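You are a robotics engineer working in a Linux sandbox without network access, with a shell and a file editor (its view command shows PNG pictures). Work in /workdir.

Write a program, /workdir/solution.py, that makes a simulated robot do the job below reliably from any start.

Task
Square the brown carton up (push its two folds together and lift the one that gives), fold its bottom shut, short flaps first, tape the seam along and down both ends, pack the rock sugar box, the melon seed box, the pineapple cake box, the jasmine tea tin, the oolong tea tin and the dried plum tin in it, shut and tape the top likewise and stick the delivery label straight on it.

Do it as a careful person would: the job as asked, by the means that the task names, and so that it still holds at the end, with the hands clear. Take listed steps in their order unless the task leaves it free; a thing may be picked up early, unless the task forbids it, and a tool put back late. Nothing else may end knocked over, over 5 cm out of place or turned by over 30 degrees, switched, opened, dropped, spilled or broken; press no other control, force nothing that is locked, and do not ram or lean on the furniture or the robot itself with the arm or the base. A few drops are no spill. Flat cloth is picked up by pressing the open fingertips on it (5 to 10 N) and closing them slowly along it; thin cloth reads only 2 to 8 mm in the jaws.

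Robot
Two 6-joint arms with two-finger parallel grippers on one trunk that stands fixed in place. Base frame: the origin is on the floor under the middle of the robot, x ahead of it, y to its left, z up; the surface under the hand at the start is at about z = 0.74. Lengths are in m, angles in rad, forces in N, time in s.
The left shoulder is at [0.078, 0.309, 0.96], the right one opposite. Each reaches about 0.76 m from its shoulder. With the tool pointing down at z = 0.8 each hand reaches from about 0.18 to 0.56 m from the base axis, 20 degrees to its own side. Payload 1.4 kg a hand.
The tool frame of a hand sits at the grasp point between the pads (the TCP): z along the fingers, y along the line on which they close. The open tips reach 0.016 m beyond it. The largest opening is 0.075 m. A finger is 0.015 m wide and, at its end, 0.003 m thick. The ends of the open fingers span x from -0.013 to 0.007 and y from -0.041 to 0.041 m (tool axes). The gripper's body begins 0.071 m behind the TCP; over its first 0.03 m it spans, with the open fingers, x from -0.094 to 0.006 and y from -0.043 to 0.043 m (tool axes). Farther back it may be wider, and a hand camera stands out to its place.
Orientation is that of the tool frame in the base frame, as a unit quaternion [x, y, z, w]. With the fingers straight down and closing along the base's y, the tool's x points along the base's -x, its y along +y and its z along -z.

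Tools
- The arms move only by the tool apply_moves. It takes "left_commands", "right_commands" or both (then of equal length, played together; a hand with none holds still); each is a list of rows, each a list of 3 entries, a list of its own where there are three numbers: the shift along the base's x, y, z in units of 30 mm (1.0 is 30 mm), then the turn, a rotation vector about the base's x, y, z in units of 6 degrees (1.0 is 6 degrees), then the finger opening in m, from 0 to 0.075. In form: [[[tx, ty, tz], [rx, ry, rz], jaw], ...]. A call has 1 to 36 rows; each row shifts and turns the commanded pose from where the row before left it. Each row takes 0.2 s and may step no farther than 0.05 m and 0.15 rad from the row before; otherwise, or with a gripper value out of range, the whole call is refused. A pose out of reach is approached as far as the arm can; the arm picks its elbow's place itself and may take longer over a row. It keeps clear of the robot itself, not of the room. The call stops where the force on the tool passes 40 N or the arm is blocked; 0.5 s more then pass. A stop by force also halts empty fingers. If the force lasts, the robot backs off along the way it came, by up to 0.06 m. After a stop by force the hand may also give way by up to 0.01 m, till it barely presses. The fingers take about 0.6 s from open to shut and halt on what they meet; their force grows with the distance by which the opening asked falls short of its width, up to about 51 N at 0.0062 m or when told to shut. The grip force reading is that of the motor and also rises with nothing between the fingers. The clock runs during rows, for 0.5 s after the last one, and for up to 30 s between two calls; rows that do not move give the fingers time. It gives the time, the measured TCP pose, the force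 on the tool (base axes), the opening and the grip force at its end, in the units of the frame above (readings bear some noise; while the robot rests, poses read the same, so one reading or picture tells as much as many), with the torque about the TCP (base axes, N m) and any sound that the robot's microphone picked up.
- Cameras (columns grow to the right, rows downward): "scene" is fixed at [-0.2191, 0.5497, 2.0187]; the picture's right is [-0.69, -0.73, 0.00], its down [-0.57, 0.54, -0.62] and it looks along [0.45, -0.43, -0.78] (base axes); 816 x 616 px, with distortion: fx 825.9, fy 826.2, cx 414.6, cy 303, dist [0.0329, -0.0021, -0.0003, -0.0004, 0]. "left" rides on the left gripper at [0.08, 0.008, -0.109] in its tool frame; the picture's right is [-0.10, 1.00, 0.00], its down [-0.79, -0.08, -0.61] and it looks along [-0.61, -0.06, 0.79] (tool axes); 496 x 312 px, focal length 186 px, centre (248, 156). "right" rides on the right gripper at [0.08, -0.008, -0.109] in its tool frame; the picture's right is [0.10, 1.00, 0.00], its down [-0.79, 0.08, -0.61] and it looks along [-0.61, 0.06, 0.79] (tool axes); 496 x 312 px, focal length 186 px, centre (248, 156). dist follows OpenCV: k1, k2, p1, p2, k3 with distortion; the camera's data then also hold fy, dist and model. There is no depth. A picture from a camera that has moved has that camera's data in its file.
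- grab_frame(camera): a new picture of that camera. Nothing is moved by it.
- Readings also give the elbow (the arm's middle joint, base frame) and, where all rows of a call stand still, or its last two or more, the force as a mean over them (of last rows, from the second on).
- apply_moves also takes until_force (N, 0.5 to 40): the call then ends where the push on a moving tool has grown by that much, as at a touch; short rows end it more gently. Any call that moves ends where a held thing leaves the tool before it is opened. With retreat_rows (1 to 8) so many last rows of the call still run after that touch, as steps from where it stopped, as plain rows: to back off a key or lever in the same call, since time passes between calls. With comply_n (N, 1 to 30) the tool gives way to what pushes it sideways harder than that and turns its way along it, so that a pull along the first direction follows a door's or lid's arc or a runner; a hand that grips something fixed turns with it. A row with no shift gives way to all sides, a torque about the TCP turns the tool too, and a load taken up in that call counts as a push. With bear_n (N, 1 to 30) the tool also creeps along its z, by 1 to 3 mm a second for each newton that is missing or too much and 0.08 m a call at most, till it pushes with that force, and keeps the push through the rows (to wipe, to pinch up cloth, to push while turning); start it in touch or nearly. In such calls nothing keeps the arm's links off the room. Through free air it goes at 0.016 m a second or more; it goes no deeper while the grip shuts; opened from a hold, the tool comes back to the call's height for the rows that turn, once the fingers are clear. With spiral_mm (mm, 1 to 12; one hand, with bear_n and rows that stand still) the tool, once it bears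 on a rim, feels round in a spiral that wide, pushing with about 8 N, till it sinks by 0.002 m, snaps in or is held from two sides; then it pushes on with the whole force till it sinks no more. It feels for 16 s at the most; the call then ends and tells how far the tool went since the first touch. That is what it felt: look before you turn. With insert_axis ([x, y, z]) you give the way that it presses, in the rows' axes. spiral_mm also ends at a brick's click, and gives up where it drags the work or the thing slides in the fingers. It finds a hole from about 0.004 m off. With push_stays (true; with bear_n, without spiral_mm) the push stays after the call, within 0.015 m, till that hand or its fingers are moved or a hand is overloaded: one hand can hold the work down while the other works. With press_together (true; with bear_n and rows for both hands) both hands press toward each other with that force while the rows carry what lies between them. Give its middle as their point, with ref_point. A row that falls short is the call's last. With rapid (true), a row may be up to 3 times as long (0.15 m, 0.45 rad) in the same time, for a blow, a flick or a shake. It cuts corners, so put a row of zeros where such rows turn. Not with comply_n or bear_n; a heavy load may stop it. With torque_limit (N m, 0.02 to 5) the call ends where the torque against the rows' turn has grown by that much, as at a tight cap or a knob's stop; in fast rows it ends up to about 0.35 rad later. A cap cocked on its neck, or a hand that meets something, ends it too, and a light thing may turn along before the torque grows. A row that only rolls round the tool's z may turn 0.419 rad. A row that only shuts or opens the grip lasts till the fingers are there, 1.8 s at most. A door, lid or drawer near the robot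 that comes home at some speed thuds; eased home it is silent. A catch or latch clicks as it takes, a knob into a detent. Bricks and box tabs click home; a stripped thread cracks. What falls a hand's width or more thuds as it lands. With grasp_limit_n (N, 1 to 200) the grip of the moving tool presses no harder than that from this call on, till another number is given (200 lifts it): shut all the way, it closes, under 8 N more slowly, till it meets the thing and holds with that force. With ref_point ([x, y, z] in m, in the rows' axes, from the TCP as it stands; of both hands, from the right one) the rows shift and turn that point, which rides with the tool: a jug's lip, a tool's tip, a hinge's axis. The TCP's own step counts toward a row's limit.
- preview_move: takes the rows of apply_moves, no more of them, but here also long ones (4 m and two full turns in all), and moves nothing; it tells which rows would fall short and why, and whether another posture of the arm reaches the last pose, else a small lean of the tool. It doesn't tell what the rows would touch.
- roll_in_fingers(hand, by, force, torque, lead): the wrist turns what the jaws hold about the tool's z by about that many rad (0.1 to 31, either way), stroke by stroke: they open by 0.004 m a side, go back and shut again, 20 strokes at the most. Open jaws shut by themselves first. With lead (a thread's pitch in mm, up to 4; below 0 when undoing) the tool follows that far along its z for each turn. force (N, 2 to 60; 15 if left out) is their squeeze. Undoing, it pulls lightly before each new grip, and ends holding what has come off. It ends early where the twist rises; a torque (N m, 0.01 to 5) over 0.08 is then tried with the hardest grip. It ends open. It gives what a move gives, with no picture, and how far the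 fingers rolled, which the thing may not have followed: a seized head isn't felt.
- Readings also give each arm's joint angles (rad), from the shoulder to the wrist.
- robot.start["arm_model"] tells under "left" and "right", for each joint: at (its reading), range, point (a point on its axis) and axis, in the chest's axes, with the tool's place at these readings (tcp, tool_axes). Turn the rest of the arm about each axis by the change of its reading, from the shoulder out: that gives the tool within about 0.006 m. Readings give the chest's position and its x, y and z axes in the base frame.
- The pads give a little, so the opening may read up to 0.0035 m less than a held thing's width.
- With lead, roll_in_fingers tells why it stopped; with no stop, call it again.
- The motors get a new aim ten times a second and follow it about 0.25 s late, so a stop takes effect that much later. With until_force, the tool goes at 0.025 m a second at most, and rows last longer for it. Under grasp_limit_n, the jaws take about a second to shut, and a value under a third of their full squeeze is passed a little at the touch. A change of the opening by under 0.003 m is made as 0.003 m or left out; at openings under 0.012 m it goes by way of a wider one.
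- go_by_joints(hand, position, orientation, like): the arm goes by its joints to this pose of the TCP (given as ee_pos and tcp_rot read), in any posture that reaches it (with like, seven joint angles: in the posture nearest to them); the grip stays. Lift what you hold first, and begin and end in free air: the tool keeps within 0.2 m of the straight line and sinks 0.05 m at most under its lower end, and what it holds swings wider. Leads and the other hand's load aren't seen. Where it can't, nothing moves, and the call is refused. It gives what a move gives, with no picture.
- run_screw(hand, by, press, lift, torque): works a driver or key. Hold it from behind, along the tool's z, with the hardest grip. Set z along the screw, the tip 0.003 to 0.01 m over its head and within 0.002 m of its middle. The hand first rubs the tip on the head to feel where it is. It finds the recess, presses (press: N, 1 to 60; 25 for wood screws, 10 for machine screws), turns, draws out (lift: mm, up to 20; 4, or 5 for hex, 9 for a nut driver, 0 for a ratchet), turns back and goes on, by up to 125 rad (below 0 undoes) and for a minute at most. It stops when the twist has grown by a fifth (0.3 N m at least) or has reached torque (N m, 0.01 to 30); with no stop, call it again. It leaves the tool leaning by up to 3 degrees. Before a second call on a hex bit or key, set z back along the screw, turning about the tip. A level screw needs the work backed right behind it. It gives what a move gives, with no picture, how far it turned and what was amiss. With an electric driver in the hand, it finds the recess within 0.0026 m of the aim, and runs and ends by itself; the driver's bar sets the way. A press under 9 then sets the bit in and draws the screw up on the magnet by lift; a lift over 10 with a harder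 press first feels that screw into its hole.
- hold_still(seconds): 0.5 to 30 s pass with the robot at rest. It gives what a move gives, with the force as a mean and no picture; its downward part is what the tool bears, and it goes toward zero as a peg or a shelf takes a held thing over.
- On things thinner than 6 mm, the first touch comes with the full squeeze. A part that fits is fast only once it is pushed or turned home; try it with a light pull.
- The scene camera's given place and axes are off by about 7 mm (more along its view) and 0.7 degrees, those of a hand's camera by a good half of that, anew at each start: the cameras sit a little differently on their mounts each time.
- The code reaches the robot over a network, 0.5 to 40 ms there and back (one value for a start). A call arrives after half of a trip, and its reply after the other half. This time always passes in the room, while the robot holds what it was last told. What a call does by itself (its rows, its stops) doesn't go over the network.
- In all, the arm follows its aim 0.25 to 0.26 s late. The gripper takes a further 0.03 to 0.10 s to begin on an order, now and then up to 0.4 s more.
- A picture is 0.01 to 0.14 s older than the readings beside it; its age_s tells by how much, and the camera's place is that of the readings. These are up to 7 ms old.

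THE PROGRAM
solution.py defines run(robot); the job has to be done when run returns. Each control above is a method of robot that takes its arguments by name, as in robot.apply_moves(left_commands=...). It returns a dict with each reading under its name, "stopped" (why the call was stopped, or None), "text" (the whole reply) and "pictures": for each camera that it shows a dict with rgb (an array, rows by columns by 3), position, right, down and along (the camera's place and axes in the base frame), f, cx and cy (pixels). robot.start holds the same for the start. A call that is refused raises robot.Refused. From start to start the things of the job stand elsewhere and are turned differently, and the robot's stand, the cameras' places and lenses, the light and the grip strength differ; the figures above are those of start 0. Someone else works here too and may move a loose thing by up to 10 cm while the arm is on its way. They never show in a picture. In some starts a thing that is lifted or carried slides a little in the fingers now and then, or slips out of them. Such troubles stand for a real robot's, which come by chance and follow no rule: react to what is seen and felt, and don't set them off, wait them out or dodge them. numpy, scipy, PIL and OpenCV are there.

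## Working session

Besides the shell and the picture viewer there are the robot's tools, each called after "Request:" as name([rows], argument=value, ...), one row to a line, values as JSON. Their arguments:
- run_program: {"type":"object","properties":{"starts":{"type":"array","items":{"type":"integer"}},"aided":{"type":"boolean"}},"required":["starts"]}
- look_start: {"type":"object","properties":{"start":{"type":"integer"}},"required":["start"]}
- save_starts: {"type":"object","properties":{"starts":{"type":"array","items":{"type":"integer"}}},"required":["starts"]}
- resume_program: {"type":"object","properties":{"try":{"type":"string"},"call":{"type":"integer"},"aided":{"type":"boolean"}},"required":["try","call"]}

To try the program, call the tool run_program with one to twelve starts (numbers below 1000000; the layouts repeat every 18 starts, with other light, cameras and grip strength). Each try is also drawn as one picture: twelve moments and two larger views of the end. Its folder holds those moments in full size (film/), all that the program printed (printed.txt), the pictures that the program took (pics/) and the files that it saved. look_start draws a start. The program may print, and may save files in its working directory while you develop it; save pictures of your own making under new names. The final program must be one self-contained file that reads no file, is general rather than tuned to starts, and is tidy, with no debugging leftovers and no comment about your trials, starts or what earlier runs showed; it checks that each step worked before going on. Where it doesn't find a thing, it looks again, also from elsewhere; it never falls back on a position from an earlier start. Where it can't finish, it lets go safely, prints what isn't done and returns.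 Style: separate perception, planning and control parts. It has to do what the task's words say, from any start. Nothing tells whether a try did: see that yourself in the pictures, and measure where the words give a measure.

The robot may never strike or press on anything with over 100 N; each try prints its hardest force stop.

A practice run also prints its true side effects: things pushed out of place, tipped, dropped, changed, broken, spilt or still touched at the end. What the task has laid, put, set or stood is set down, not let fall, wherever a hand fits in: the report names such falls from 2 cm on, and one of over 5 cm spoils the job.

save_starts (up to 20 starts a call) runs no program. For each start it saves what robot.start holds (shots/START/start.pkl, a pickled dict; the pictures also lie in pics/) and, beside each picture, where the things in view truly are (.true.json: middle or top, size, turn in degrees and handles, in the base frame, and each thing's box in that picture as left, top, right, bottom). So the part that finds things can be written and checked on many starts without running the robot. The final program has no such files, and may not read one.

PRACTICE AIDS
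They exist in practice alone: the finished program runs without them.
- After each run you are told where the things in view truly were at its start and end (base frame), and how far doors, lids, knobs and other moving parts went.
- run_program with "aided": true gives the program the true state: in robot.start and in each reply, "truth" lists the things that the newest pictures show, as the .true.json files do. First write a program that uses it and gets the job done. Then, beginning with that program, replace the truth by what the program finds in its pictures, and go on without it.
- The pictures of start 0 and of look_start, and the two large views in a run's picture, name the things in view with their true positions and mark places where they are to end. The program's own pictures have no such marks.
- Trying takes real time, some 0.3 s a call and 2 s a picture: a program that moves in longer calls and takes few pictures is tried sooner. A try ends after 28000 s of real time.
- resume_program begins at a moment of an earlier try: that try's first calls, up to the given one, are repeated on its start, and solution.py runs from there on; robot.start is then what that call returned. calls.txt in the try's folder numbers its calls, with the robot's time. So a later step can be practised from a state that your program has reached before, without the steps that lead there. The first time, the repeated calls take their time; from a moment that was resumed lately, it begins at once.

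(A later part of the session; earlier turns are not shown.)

View /workdir/v/m0.png

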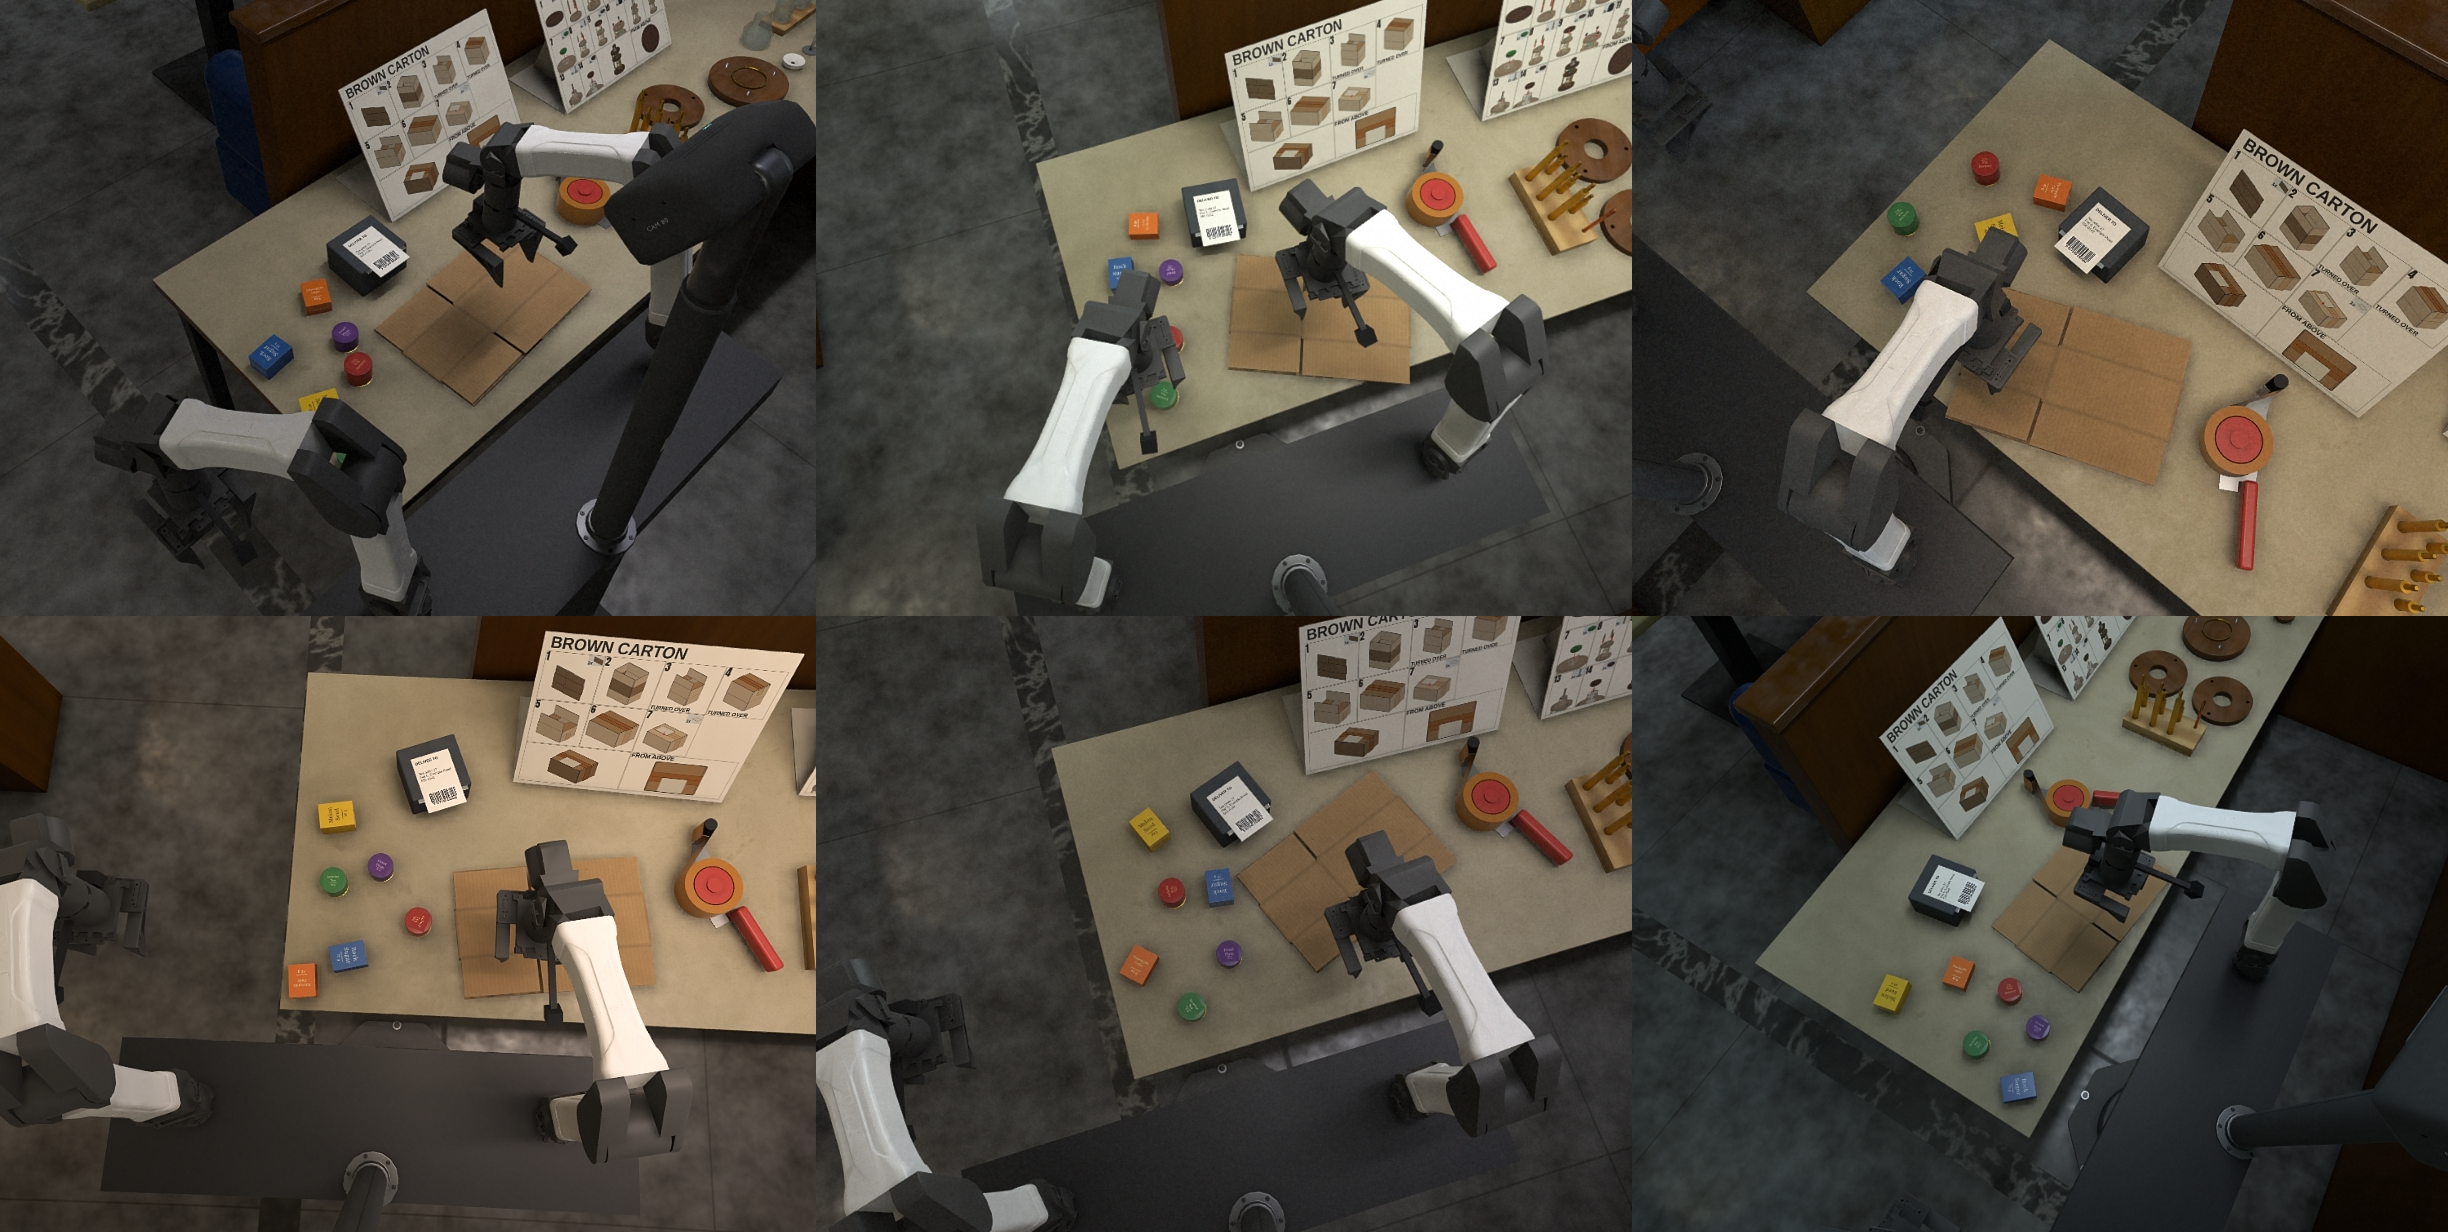

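View /workdir/v/m1.png

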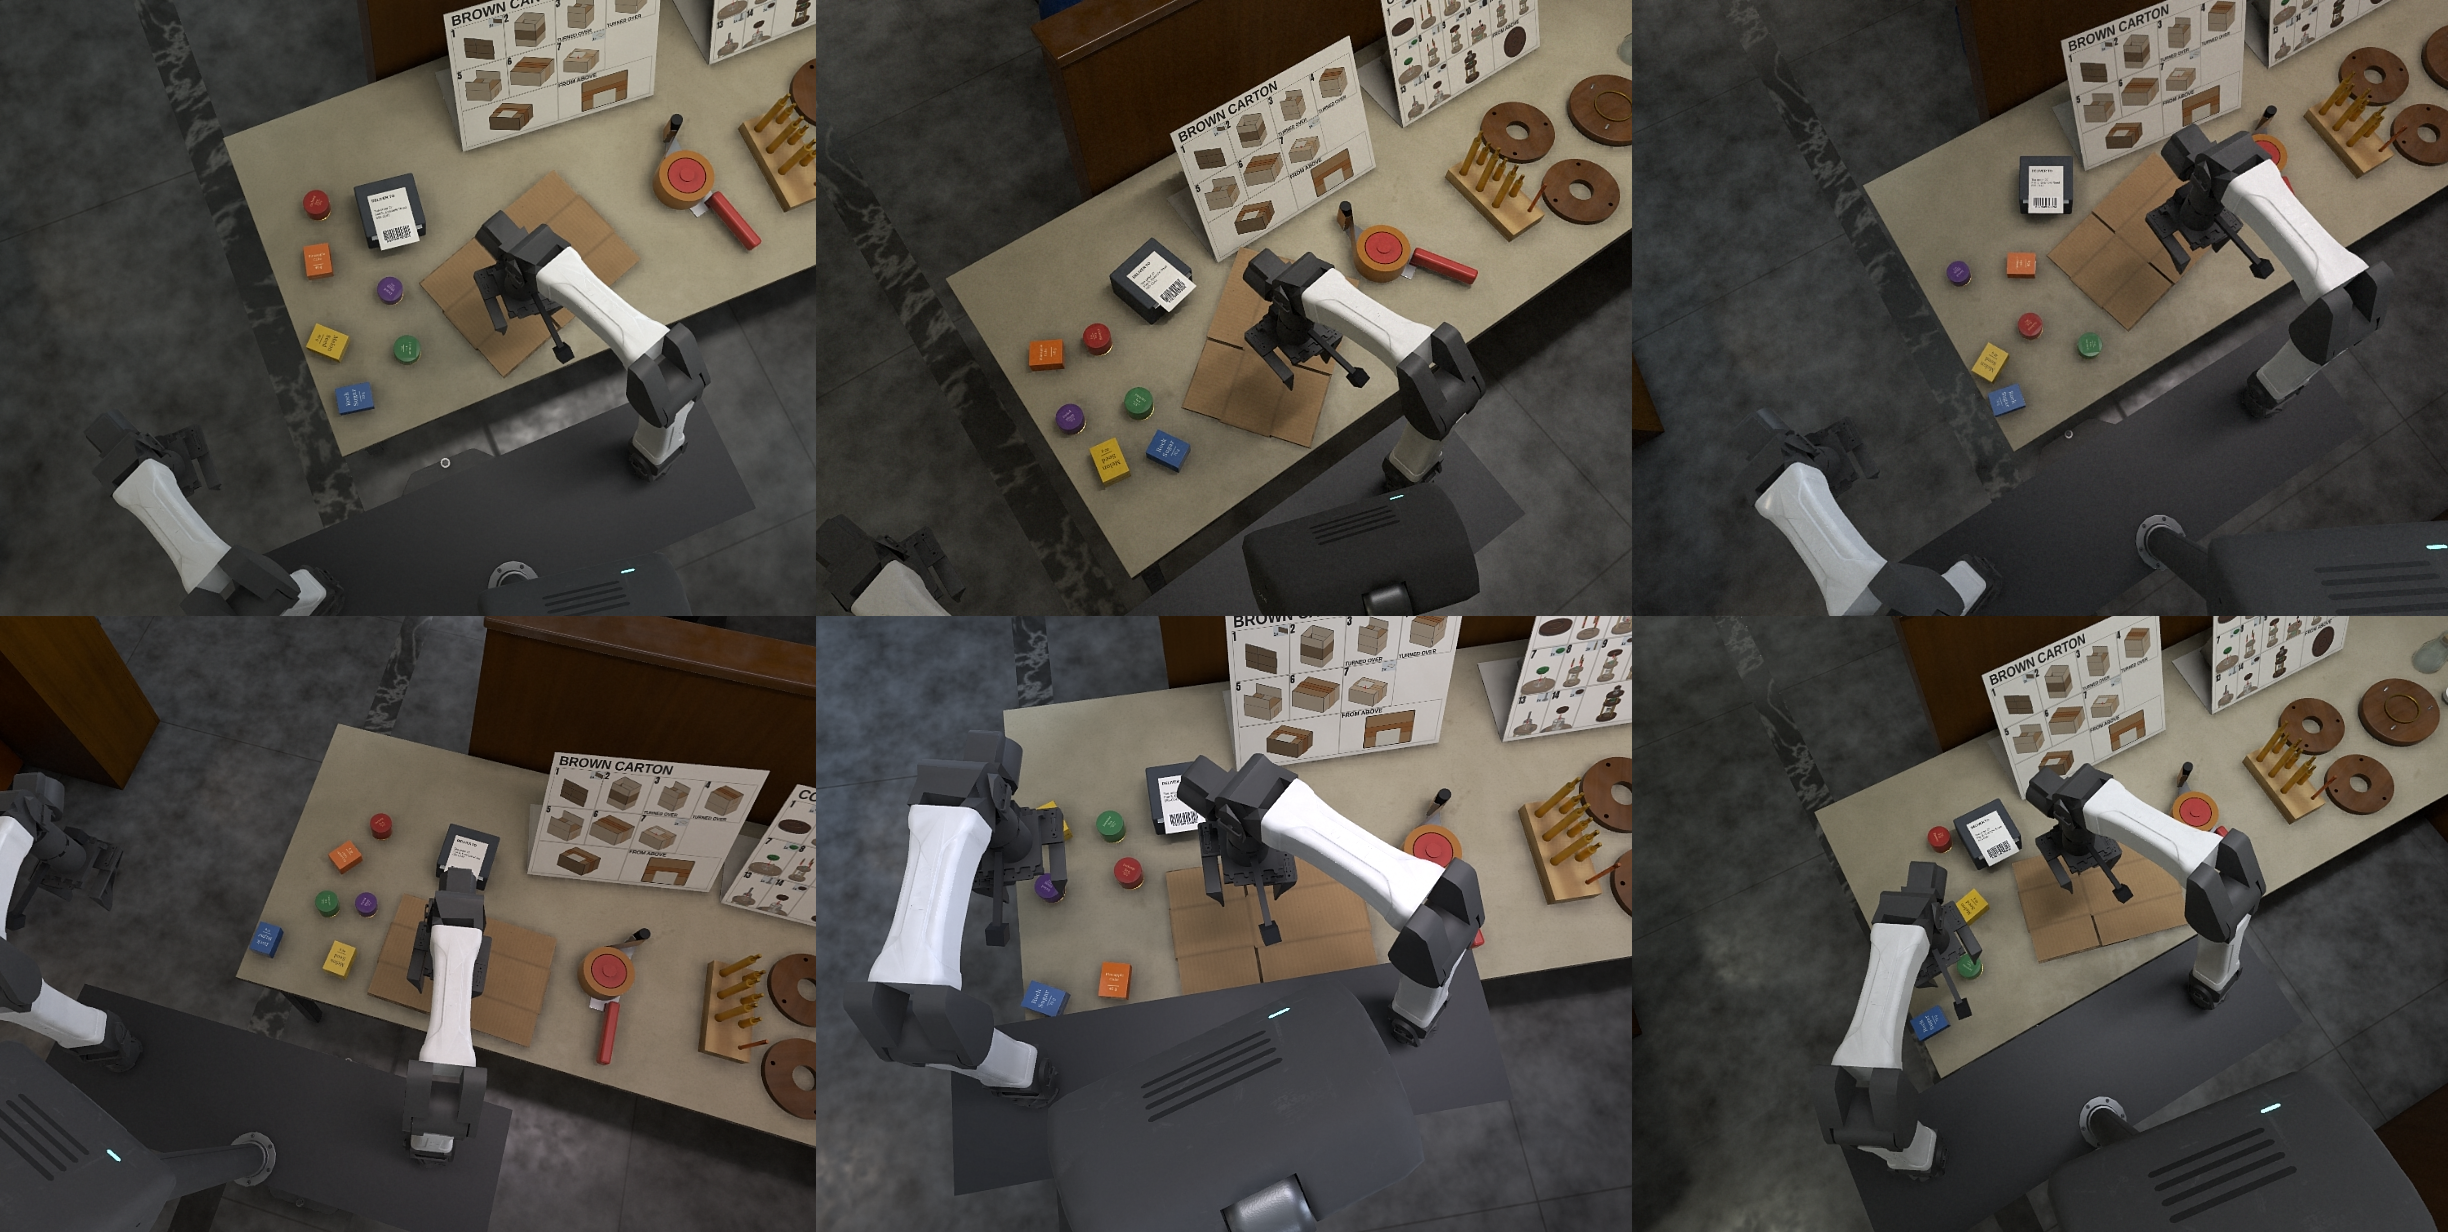

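View /workdir/v/m2.png

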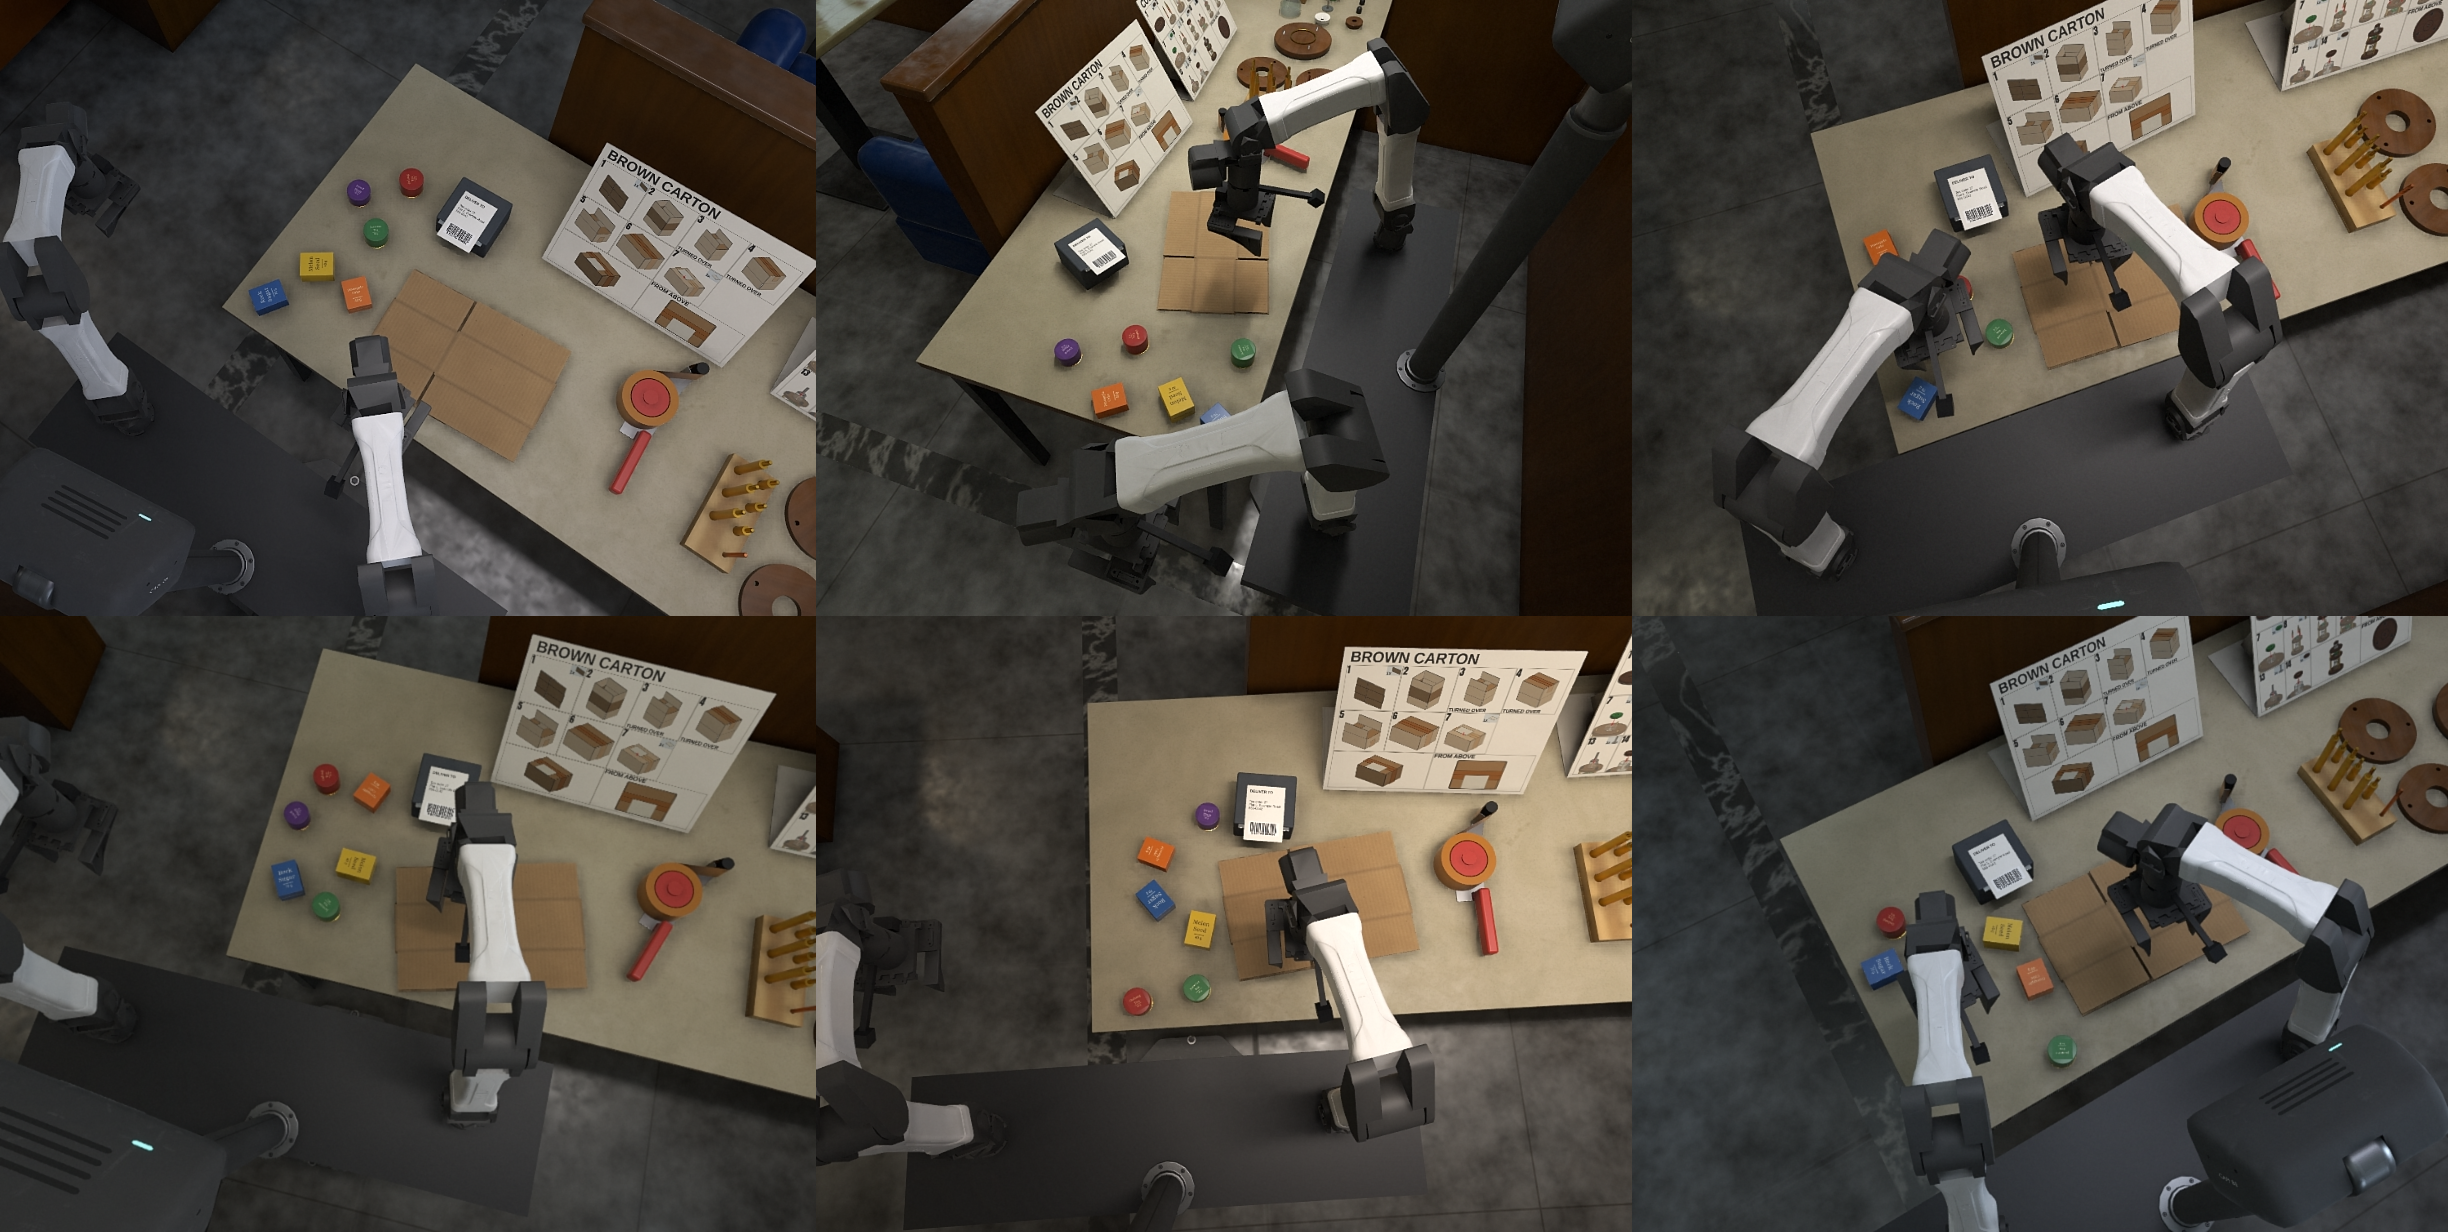

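```bash
cd /workdir; python3 -c "
from PIL import Image
a=Image.open('shots/3/pics/000_scene.png').crop((500,5,816,200)).resize((1264,780),Image.LANCZOS)
b=Image.open('shots/2/pics/000_scene.png').crop((540,360,700,590)).resize((543,780),Image.LANCZOS)
M=Image.new('RGB',(1264+543,780)); M.paste(a,(0,0)); M.paste(b,(1264,0)); M.save('v/a.png')
"; cat shots/12/pics/000_scene.true.json | python3 -c "
import json,sys
for t in json.load(sys.stdin)['things']: print(t)"
```

```text
{'name': 'brown carton', 'centre': [0.5, -0.048, 0.742], 'size': [0.22, 0.101, 0.004], 'yaw': -85.0, 'tilt': 0, 'foot_top_z': [0.74, 0.743]}
{'name': 'rock sugar box', 'centre': [0.392, 0.276, 0.758], 'size': [0.048, 0.066, 0.036], 'yaw': 57.0, 'tilt': 0, 'foot_top_z': [0.74, 0.776], 'box': [248, 279, 289, 316]}
{'name': 'brown carton inside', 'top': [0.455, -0.052, 0.818], 'size': [0.208, 0.138], 'yaw': -85.0}
{'name': 'melon seed box', 'centre': [0.502, 0.233, 0.759], 'size': [0.05, 0.068, 0.038], 'yaw': 36.0, 'tilt': 0, 'foot_top_z': [0.74, 0.778], 'box': [300, 252, 335, 282]}
{'name': 'pineapple cake box', 'centre': [0.499, 0.132, 0.755], 'size': [0.05, 0.062, 0.03], 'yaw': -41.0, 'tilt': 0, 'foot_top_z': [0.74, 0.77], 'box': [341, 276, 372, 314]}
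{'name': 'jasmine tea tin', 'centre': [0.632, 0.176, 0.76], 'size': [0.052, 0.052, 0.04], 'yaw': -52.0, 'tilt': 0, 'foot_top_z': [0.74, 0.78], 'box': [363, 218, 389, 248]}
{'name': 'oolong tea tin', 'centre': [0.77, 0.181, 0.76], 'size': [0.052, 0.052, 0.04], 'yaw': 44.0, 'tilt': 0, 'foot_top_z': [0.74, 0.78], 'box': [399, 168, 424, 198]}
{'name': 'dried plum tin', 'centre': [0.687, 0.261, 0.757], 'size': [0.05, 0.05, 0.034], 'yaw': -84.0, 'tilt': 0, 'foot_top_z': [0.74, 0.774], 'box': [347, 179, 371, 208]}
{'name': 'delivery label', 'centre': [0.74, 0.023, 0.815], 'size': [0.076, 0.114, 0.0], 'yaw': -88.0, 'tilt': 0, 'foot_top_z': [0.814, 0.816], 'box': [437, 191, 498, 253]}
{'name': 'brown carton front bottom flap', 'centre': [0.411, -0.055, 0.742], 'handles': [[0.379, -0.022, 0.742]], 'moves': 'turns', 'axis': [-0.08, 1.0, 0.0], 'pivot': [0.449, -0.052, 0.742], 'now': 0.0, 'shut_open': [90.0, 0.0], 'box': [352, 371, 446, 424]}
{'name': 'brown carton left bottom flap', 'centre': [0.412, -0.02, 0.748], 'handles': [[0.385, -0.046, 0.749]], 'moves': 'turns', 'axis': [0.08, -1.0, 0.03], 'pivot': [0.45, -0.017, 0.748], 'now': 0.0, 'shut_open': [90.0, 0.0], 'box': [389, 347, 433, 404]}
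{'name': 'brown carton back bottom flap', 'centre': [0.423, -0.205, 0.751], 'handles': [[0.396, -0.243, 0.751]], 'moves': 'turns', 'axis': [0.08, -1.0, 0.0], 'pivot': [0.461, -0.202, 0.751], 'now': 0.0, 'shut_open': [90.0, 0.0], 'box': [419, 375, 531, 462]}
{'name': 'brown carton left wall', 'centre': [0.497, -0.013, 0.748], 'moves': 'turns', 'axis': [-1.0, -0.08, 0.0], 'pivot': [0.503, -0.088, 0.749], 'now': 2.0, 'shut_open': [90.0, 0.0], 'box': [371, 298, 458, 372]}
{'name': 'brown carton back wall', 'centre': [0.512, -0.198, 0.751], 'moves': 'turns', 'axis': [-1.0, -0.08, 0.0], 'pivot': [0.52, -0.307, 0.749], 'now': 178.0, 'shut_open': [90.0, 0.0], 'box': [433, 331, 556, 429]}
{'name': 'brown carton left top flap', 'centre': [0.582, -0.006, 0.748], 'handles': [[0.611, -0.004, 0.748]], 'moves': 'turns', 'axis': [-0.08, 1.0, -0.03], 'pivot': [0.544, -0.009, 0.748], 'now': 0.0, 'shut_open': [90.0, 0.0], 'box': [395, 270, 474, 332]}
{'name': 'brown carton front top flap', 'centre': [0.588, -0.041, 0.742], 'handles': [[0.618, -0.039, 0.742]], 'moves': 'turns', 'axis': [0.08, -1.0, 0.0], 'pivot': [0.55, -0.044, 0.742], 'now': 0.0, 'shut_open': [90.0, 0.0], 'box': [414, 269, 477, 332]}
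```

View /workdir/v/a.png

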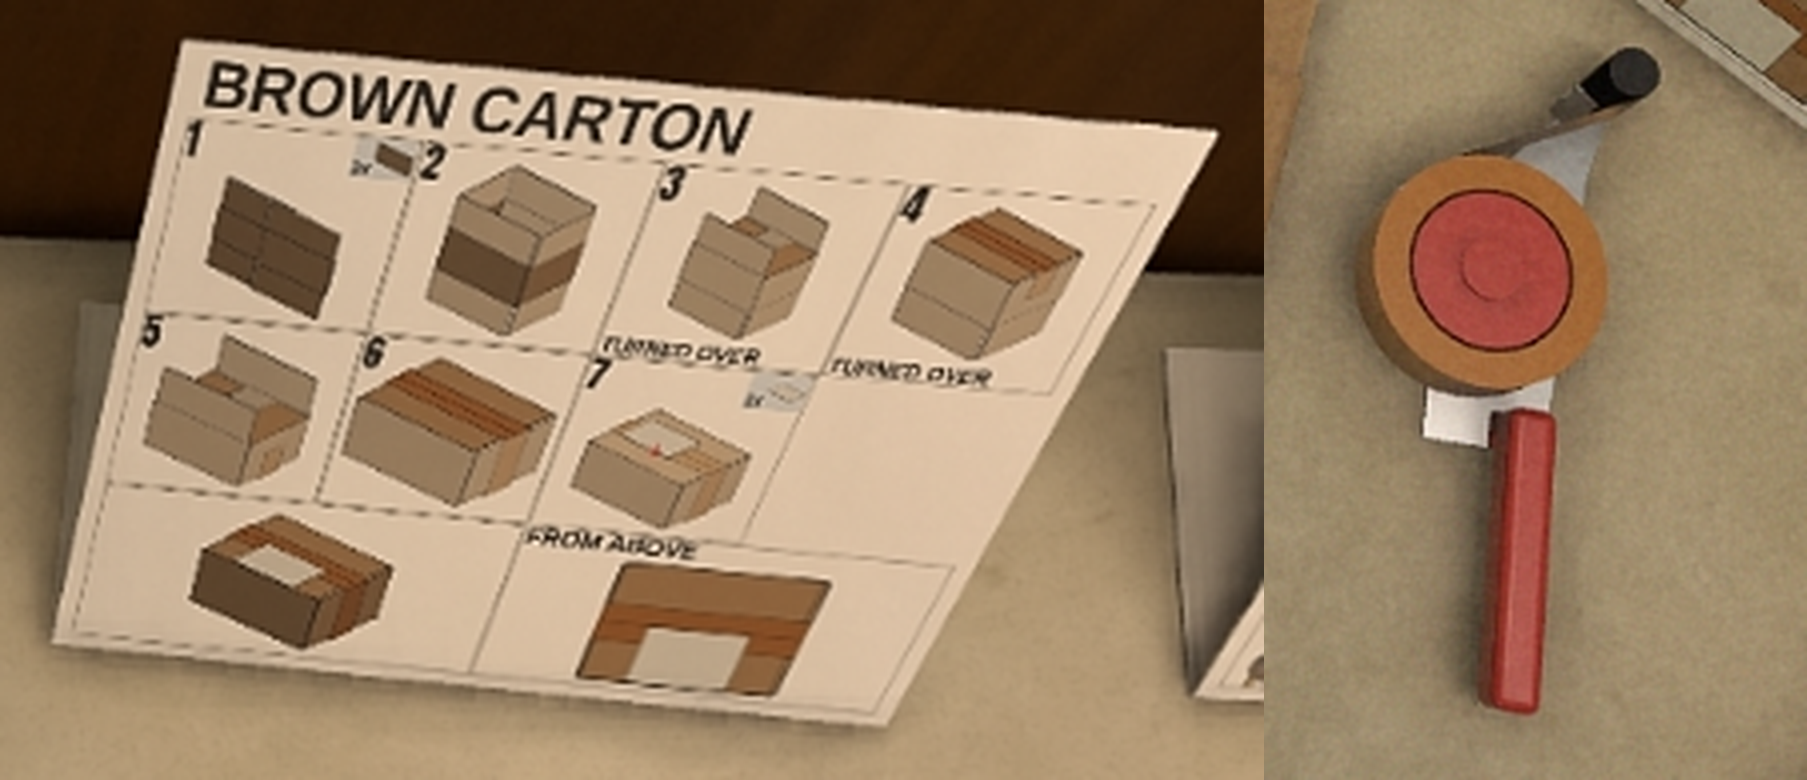

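```bash
cd /workdir; cat > solution.py <<'E'
import numpy as np, time, os, json
from scipy.spatial.transform import Rotation as Rot

def run(robot):
    print(os.getcwd(), os.listdir('.'))
    print([m for m in dir(robot) if not m.startswith('_')])
    s = robot.start
    print(s.keys())
    for t in s.get('truth', []): print(t)
    t=time.time()
    r = robot.apply_moves(right_commands=[[[0,-1,0.3],[0,0,0],0.075]]*10)
    print(time.time()-t, r['text'], r.keys(), r['pictures'].keys())
    t=time.time()
    r = robot.grab_frame(camera='scene')
    print(time.time()-t, r['text'], r.keys(), r['pictures'].keys())
    for tt in r.get('truth', []): print(tt)
    t=time.time()
    r = robot.apply_moves(right_commands=[[[0.5,-0.3,-0.4],[0,0,0],0.075]]*10)
    print(time.time()-t, r['text'], r.keys(), r['pictures'].keys())
    r = robot.grab_frame(camera='right')
    for tt in r.get('truth', []): print(tt)
    t=time.time()
    r = robot.preview_move(right_commands=[[[5,0,0],[0,0,0],0.075]]*3)
    print(time.time()-t, r)
    t=time.time()
    r = robot.hold_still(seconds=1)
    print(time.time()-t, r['text'])
E
```

```text
(no output)
```

Request:
run_program(starts=[0], aided=true)

```text
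start 0: the program ran to its end; ended at 6 s after 6 calls; force stops 0; side effects: none; picture: runs/002_start0/film.png
truly, at the start (base frame, m): brown carton middle [0.411, -0.158, 0.742], turned -86.0 degrees; rock sugar box middle [0.603, 0.145, 0.758], turned 8.0 degrees; brown carton inside top [0.366, -0.162, 0.818], turned -86.0 degrees; melon seed box middle [0.45, 0.15, 0.759], turned 157.0 degrees; pineapple cake box middle [0.66, -0.007, 0.755], turned -118.0 degrees; jasmine tea tin middle [0.34, 0.171, 0.76], turned -101.0 degrees; oolong tea tin middle [0.47, 0.046, 0.76], turned 104.0 degrees; dried plum tin middle [0.544, 0.015, 0.757], turned -81.0 degrees; delivery label middle [0.629, -0.14, 0.815], turned -90.0 degrees; brown carton front bottom flap middle [0.322, -0.165, 0.742], turned to 0.0 degrees (shut 90.0, open 0.0); brown carton left bottom flap middle [0.324, -0.13, 0.748], turned to 0.0 degrees (shut 90.0, open 0.0); brown carton back bottom flap middle [0.333, -0.314, 0.751], turned to 0.0 degrees (shut 90.0, open 0.0); brown carton left wall middle [0.408, -0.123, 0.748], turned to 2.0 degrees (shut 90.0, open 0.0); brown carton back wall middle [0.422, -0.308, 0.751], turned to 178.0 degrees (shut 90.0, open 0.0); brown carton front top flap middle [0.5, -0.152, 0.742], turned to 0.0 degrees (shut 90.0, open 0.0); brown carton left top flap middle [0.493, -0.117, 0.748], turned to 0.0 degrees (shut 90.0, open 0.0)
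truly, at the end (base frame, m): brown carton middle [0.411, -0.158, 0.742], turned -86.0 degrees; rock sugar box middle [0.603, 0.145, 0.758], turned 8.0 degrees; brown carton inside top [0.366, -0.162, 0.818], turned -86.0 degrees; melon seed box middle [0.45, 0.15, 0.759], turned 157.0 degrees; pineapple cake box middle [0.66, -0.007, 0.755], turned -118.0 degrees; jasmine tea tin middle [0.34, 0.171, 0.76], turned -101.0 degrees; oolong tea tin middle [0.47, 0.046, 0.76], turned 104.0 degrees; dried plum tin middle [0.544, 0.015, 0.757], turned -81.0 degrees; delivery label middle [0.629, -0.14, 0.815], turned -90.0 degrees; red tape gun middle [0.433, -0.603, 0.769], turned 5.0 degrees; brown carton right wall middle [0.425, -0.343, 0.744], turned to 2.0 degrees (shut 90.0, open 0.0); brown carton right bottom flap middle [0.34, -0.349, 0.744], turned to -0.0 degrees (shut 90.0, open 0.0); brown carton back wall middle [0.422, -0.308, 0.751], turned to 178.0 degrees (shut 90.0, open 0.0); brown carton back top flap middle [0.511, -0.301, 0.751], turned to 0.0 degrees (shut 90.0, open 0.0); brown carton back bottom flap middle [0.333, -0.314, 0.751], turned to 0.0 degrees (shut 90.0, open 0.0); long post middle [0.469, -0.821, 0.827], turned 90.0 degrees
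truly, parts that move: brown carton front bottom flap turns from 90 (shut) to 0 (open) degrees: 0 at the start, 0 to 0 on the way, 0 at the end; brown carton left bottom flap turns from 90 (shut) to 0 (open) degrees: 0 at the start, 0 to 0 on the way, 0 at the end; brown carton back bottom flap turns from 90 (shut) to 0 (open) degrees: 0 at the start, 0 to 0 on the way, 0 at the end; brown carton left wall turns from 90 (shut) to 0 (open) degrees: 2 at the start, 2 to 2 on the way, 2 at the end; brown carton back wall turns from 90 (shut) to 0 (open) degrees: 178 at the start, 178 to 178 on the way, 178 at the end; brown carton front top flap turns from 90 (shut) to 0 (open) degrees: 0 at the start, 0 to 0 on the way, 0 at the end; brown carton left top flap turns from 90 (shut) to 0 (open) degrees: 0 at the start, 0 to 0 on the way, 0 at the end; brown carton back top flap turns from 90 (shut) to 0 (open) degrees: 0 at the start, 0 to 0 on the way, 0 at the end
6, 0.76], 'size': [0.052, 0.052, 0.04], 'yaw': 104.0, 'tilt': 0, 'foot_top_z': [0.74, 0.78]}, {'name': 'dried plum tin', 'centre': [0.544, 0.015, 0.757], 'size': [0.05, 0.05, 0.034], 'yaw': -81.0, 'tilt': 0, 'foot_top_z': [0.74, 0.774]}, {'name': 'delivery label', 'centre': [0.629, -0.14, 0.815], 'size': [0.076, 0.114, 0.0], 'yaw': -90.0, 'tilt': 0, 'foot_top_z': [0.814, 0.816]}, {'name': 'red tape gun', 'centre': [0.433, -0.603, 0.769], 'size': [0.307, 0.125, 0.058], 'yaw': 5.0, 'tilt': 0, 'foot_top_z': [0.74, 0.798], 'handles': [[0.341, -0.628, 0.769]]}, {'name': 'brown carton right wall', 'centre': [0.425, -0.343, 0.744], 'moves': 'turns', 'axis': [-1.0, -0.07, 0.0], 'pivot': [0.419, -0.268, 0.743], 'now': 2.0, 'shut_open': [90.0, 0.0]}, {'name': 'brown carton back wall', 'centre': [0.422, -0.308, 0.751], 'moves':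 'turns', 'axis': [-1.0, -0.07, 0.0], 'pivot': [0.43, -0.418, 0.749], 'now': 178.0, 'shut_open': [90.0, 0.0]}, {'name': 'brown carton back top flap', 'centre': [0.511, -0.301, 0.751], 'handles': [[0.54, -0.299, 0.751]], 'moves': 'turns', 'axis': [-0.07, 1.0, 0.0], 'pivot': [0.472, -0.304, 0.751], 'now': 0.0, 'shut_open': [90.0, 0.0]}, {'name': 'brown carton back bottom flap', 'centre': [0.333, -0.314, 0.751], 'handles': [[0.306, -0.352, 0.751]], 'moves': 'turns', 'axis': [0.07, -1.0, 0.0], 'pivot': [0.371, -0.312, 0.751], 'now': 0.0, 'shut_open': [90.0, 0.0]}, {'name': 'long post', 'centre': [0.469, -0.821, 0.827], 'size': [0.016, 0.016, 0.162], 'yaw': 90.0, 'tilt': 0, 'foot_top_z': [0.746, 0.908]}, {'name': 'long post', 'centre': [0.419, -0.821, 0.827], 'size': [0.016, 0.016, 0.162], 'yaw': 90.0, 'tilt': 0, 'foot_top_z': [0.746, 0.908]}], 'pictures': {}}
0.4670290946960449 clock: 5.8
left_ee_pos: [0.2789, 0.4382, 0.9539]
left_tcp_rot: [-0.001, 1.0, 0.005, -0.004]
left_ft_force: [0.5, 0.1, 0.1]
left_mean force: [0.13, -0.06, -0.16]
left_ft_torque: [0.01, 0.01, 0.02]
left_width: 0.075
left_gripper_force: 0.1
left_joint angles: [-0.478, 0.101, 0.0, 1.824, 1.218, 1.583, -0.476]
left_elbow: [0.1012, 0.3211, 1.223]
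right_ee_pos: [0.4486, -0.5073, 0.9323]
right_tcp_rot: [0.001, 1.0, -0.004, 0.005]
right_ft_force: [0.5, -0.9, 0.1]
right_mean force: [1.11, -0.3, 0.38]
right_ft_torque: [-0.03, 0.03, 0.0]
right_width: 0.075
right_gripper_force: 0.0
right_joint angles: [-0.447, 0.92, 0.0, 0.679, 1.529, 1.574, -0.445]
right_elbow: [0.268, -0.399, 1.1201]
chest position: [-0.0001, 0.0, 0.9598]
chest axes: [[1.0, 0.0, 0.0], [0.0, 1.0, 0.0], [0.0, 0.0, 1.0]]
```

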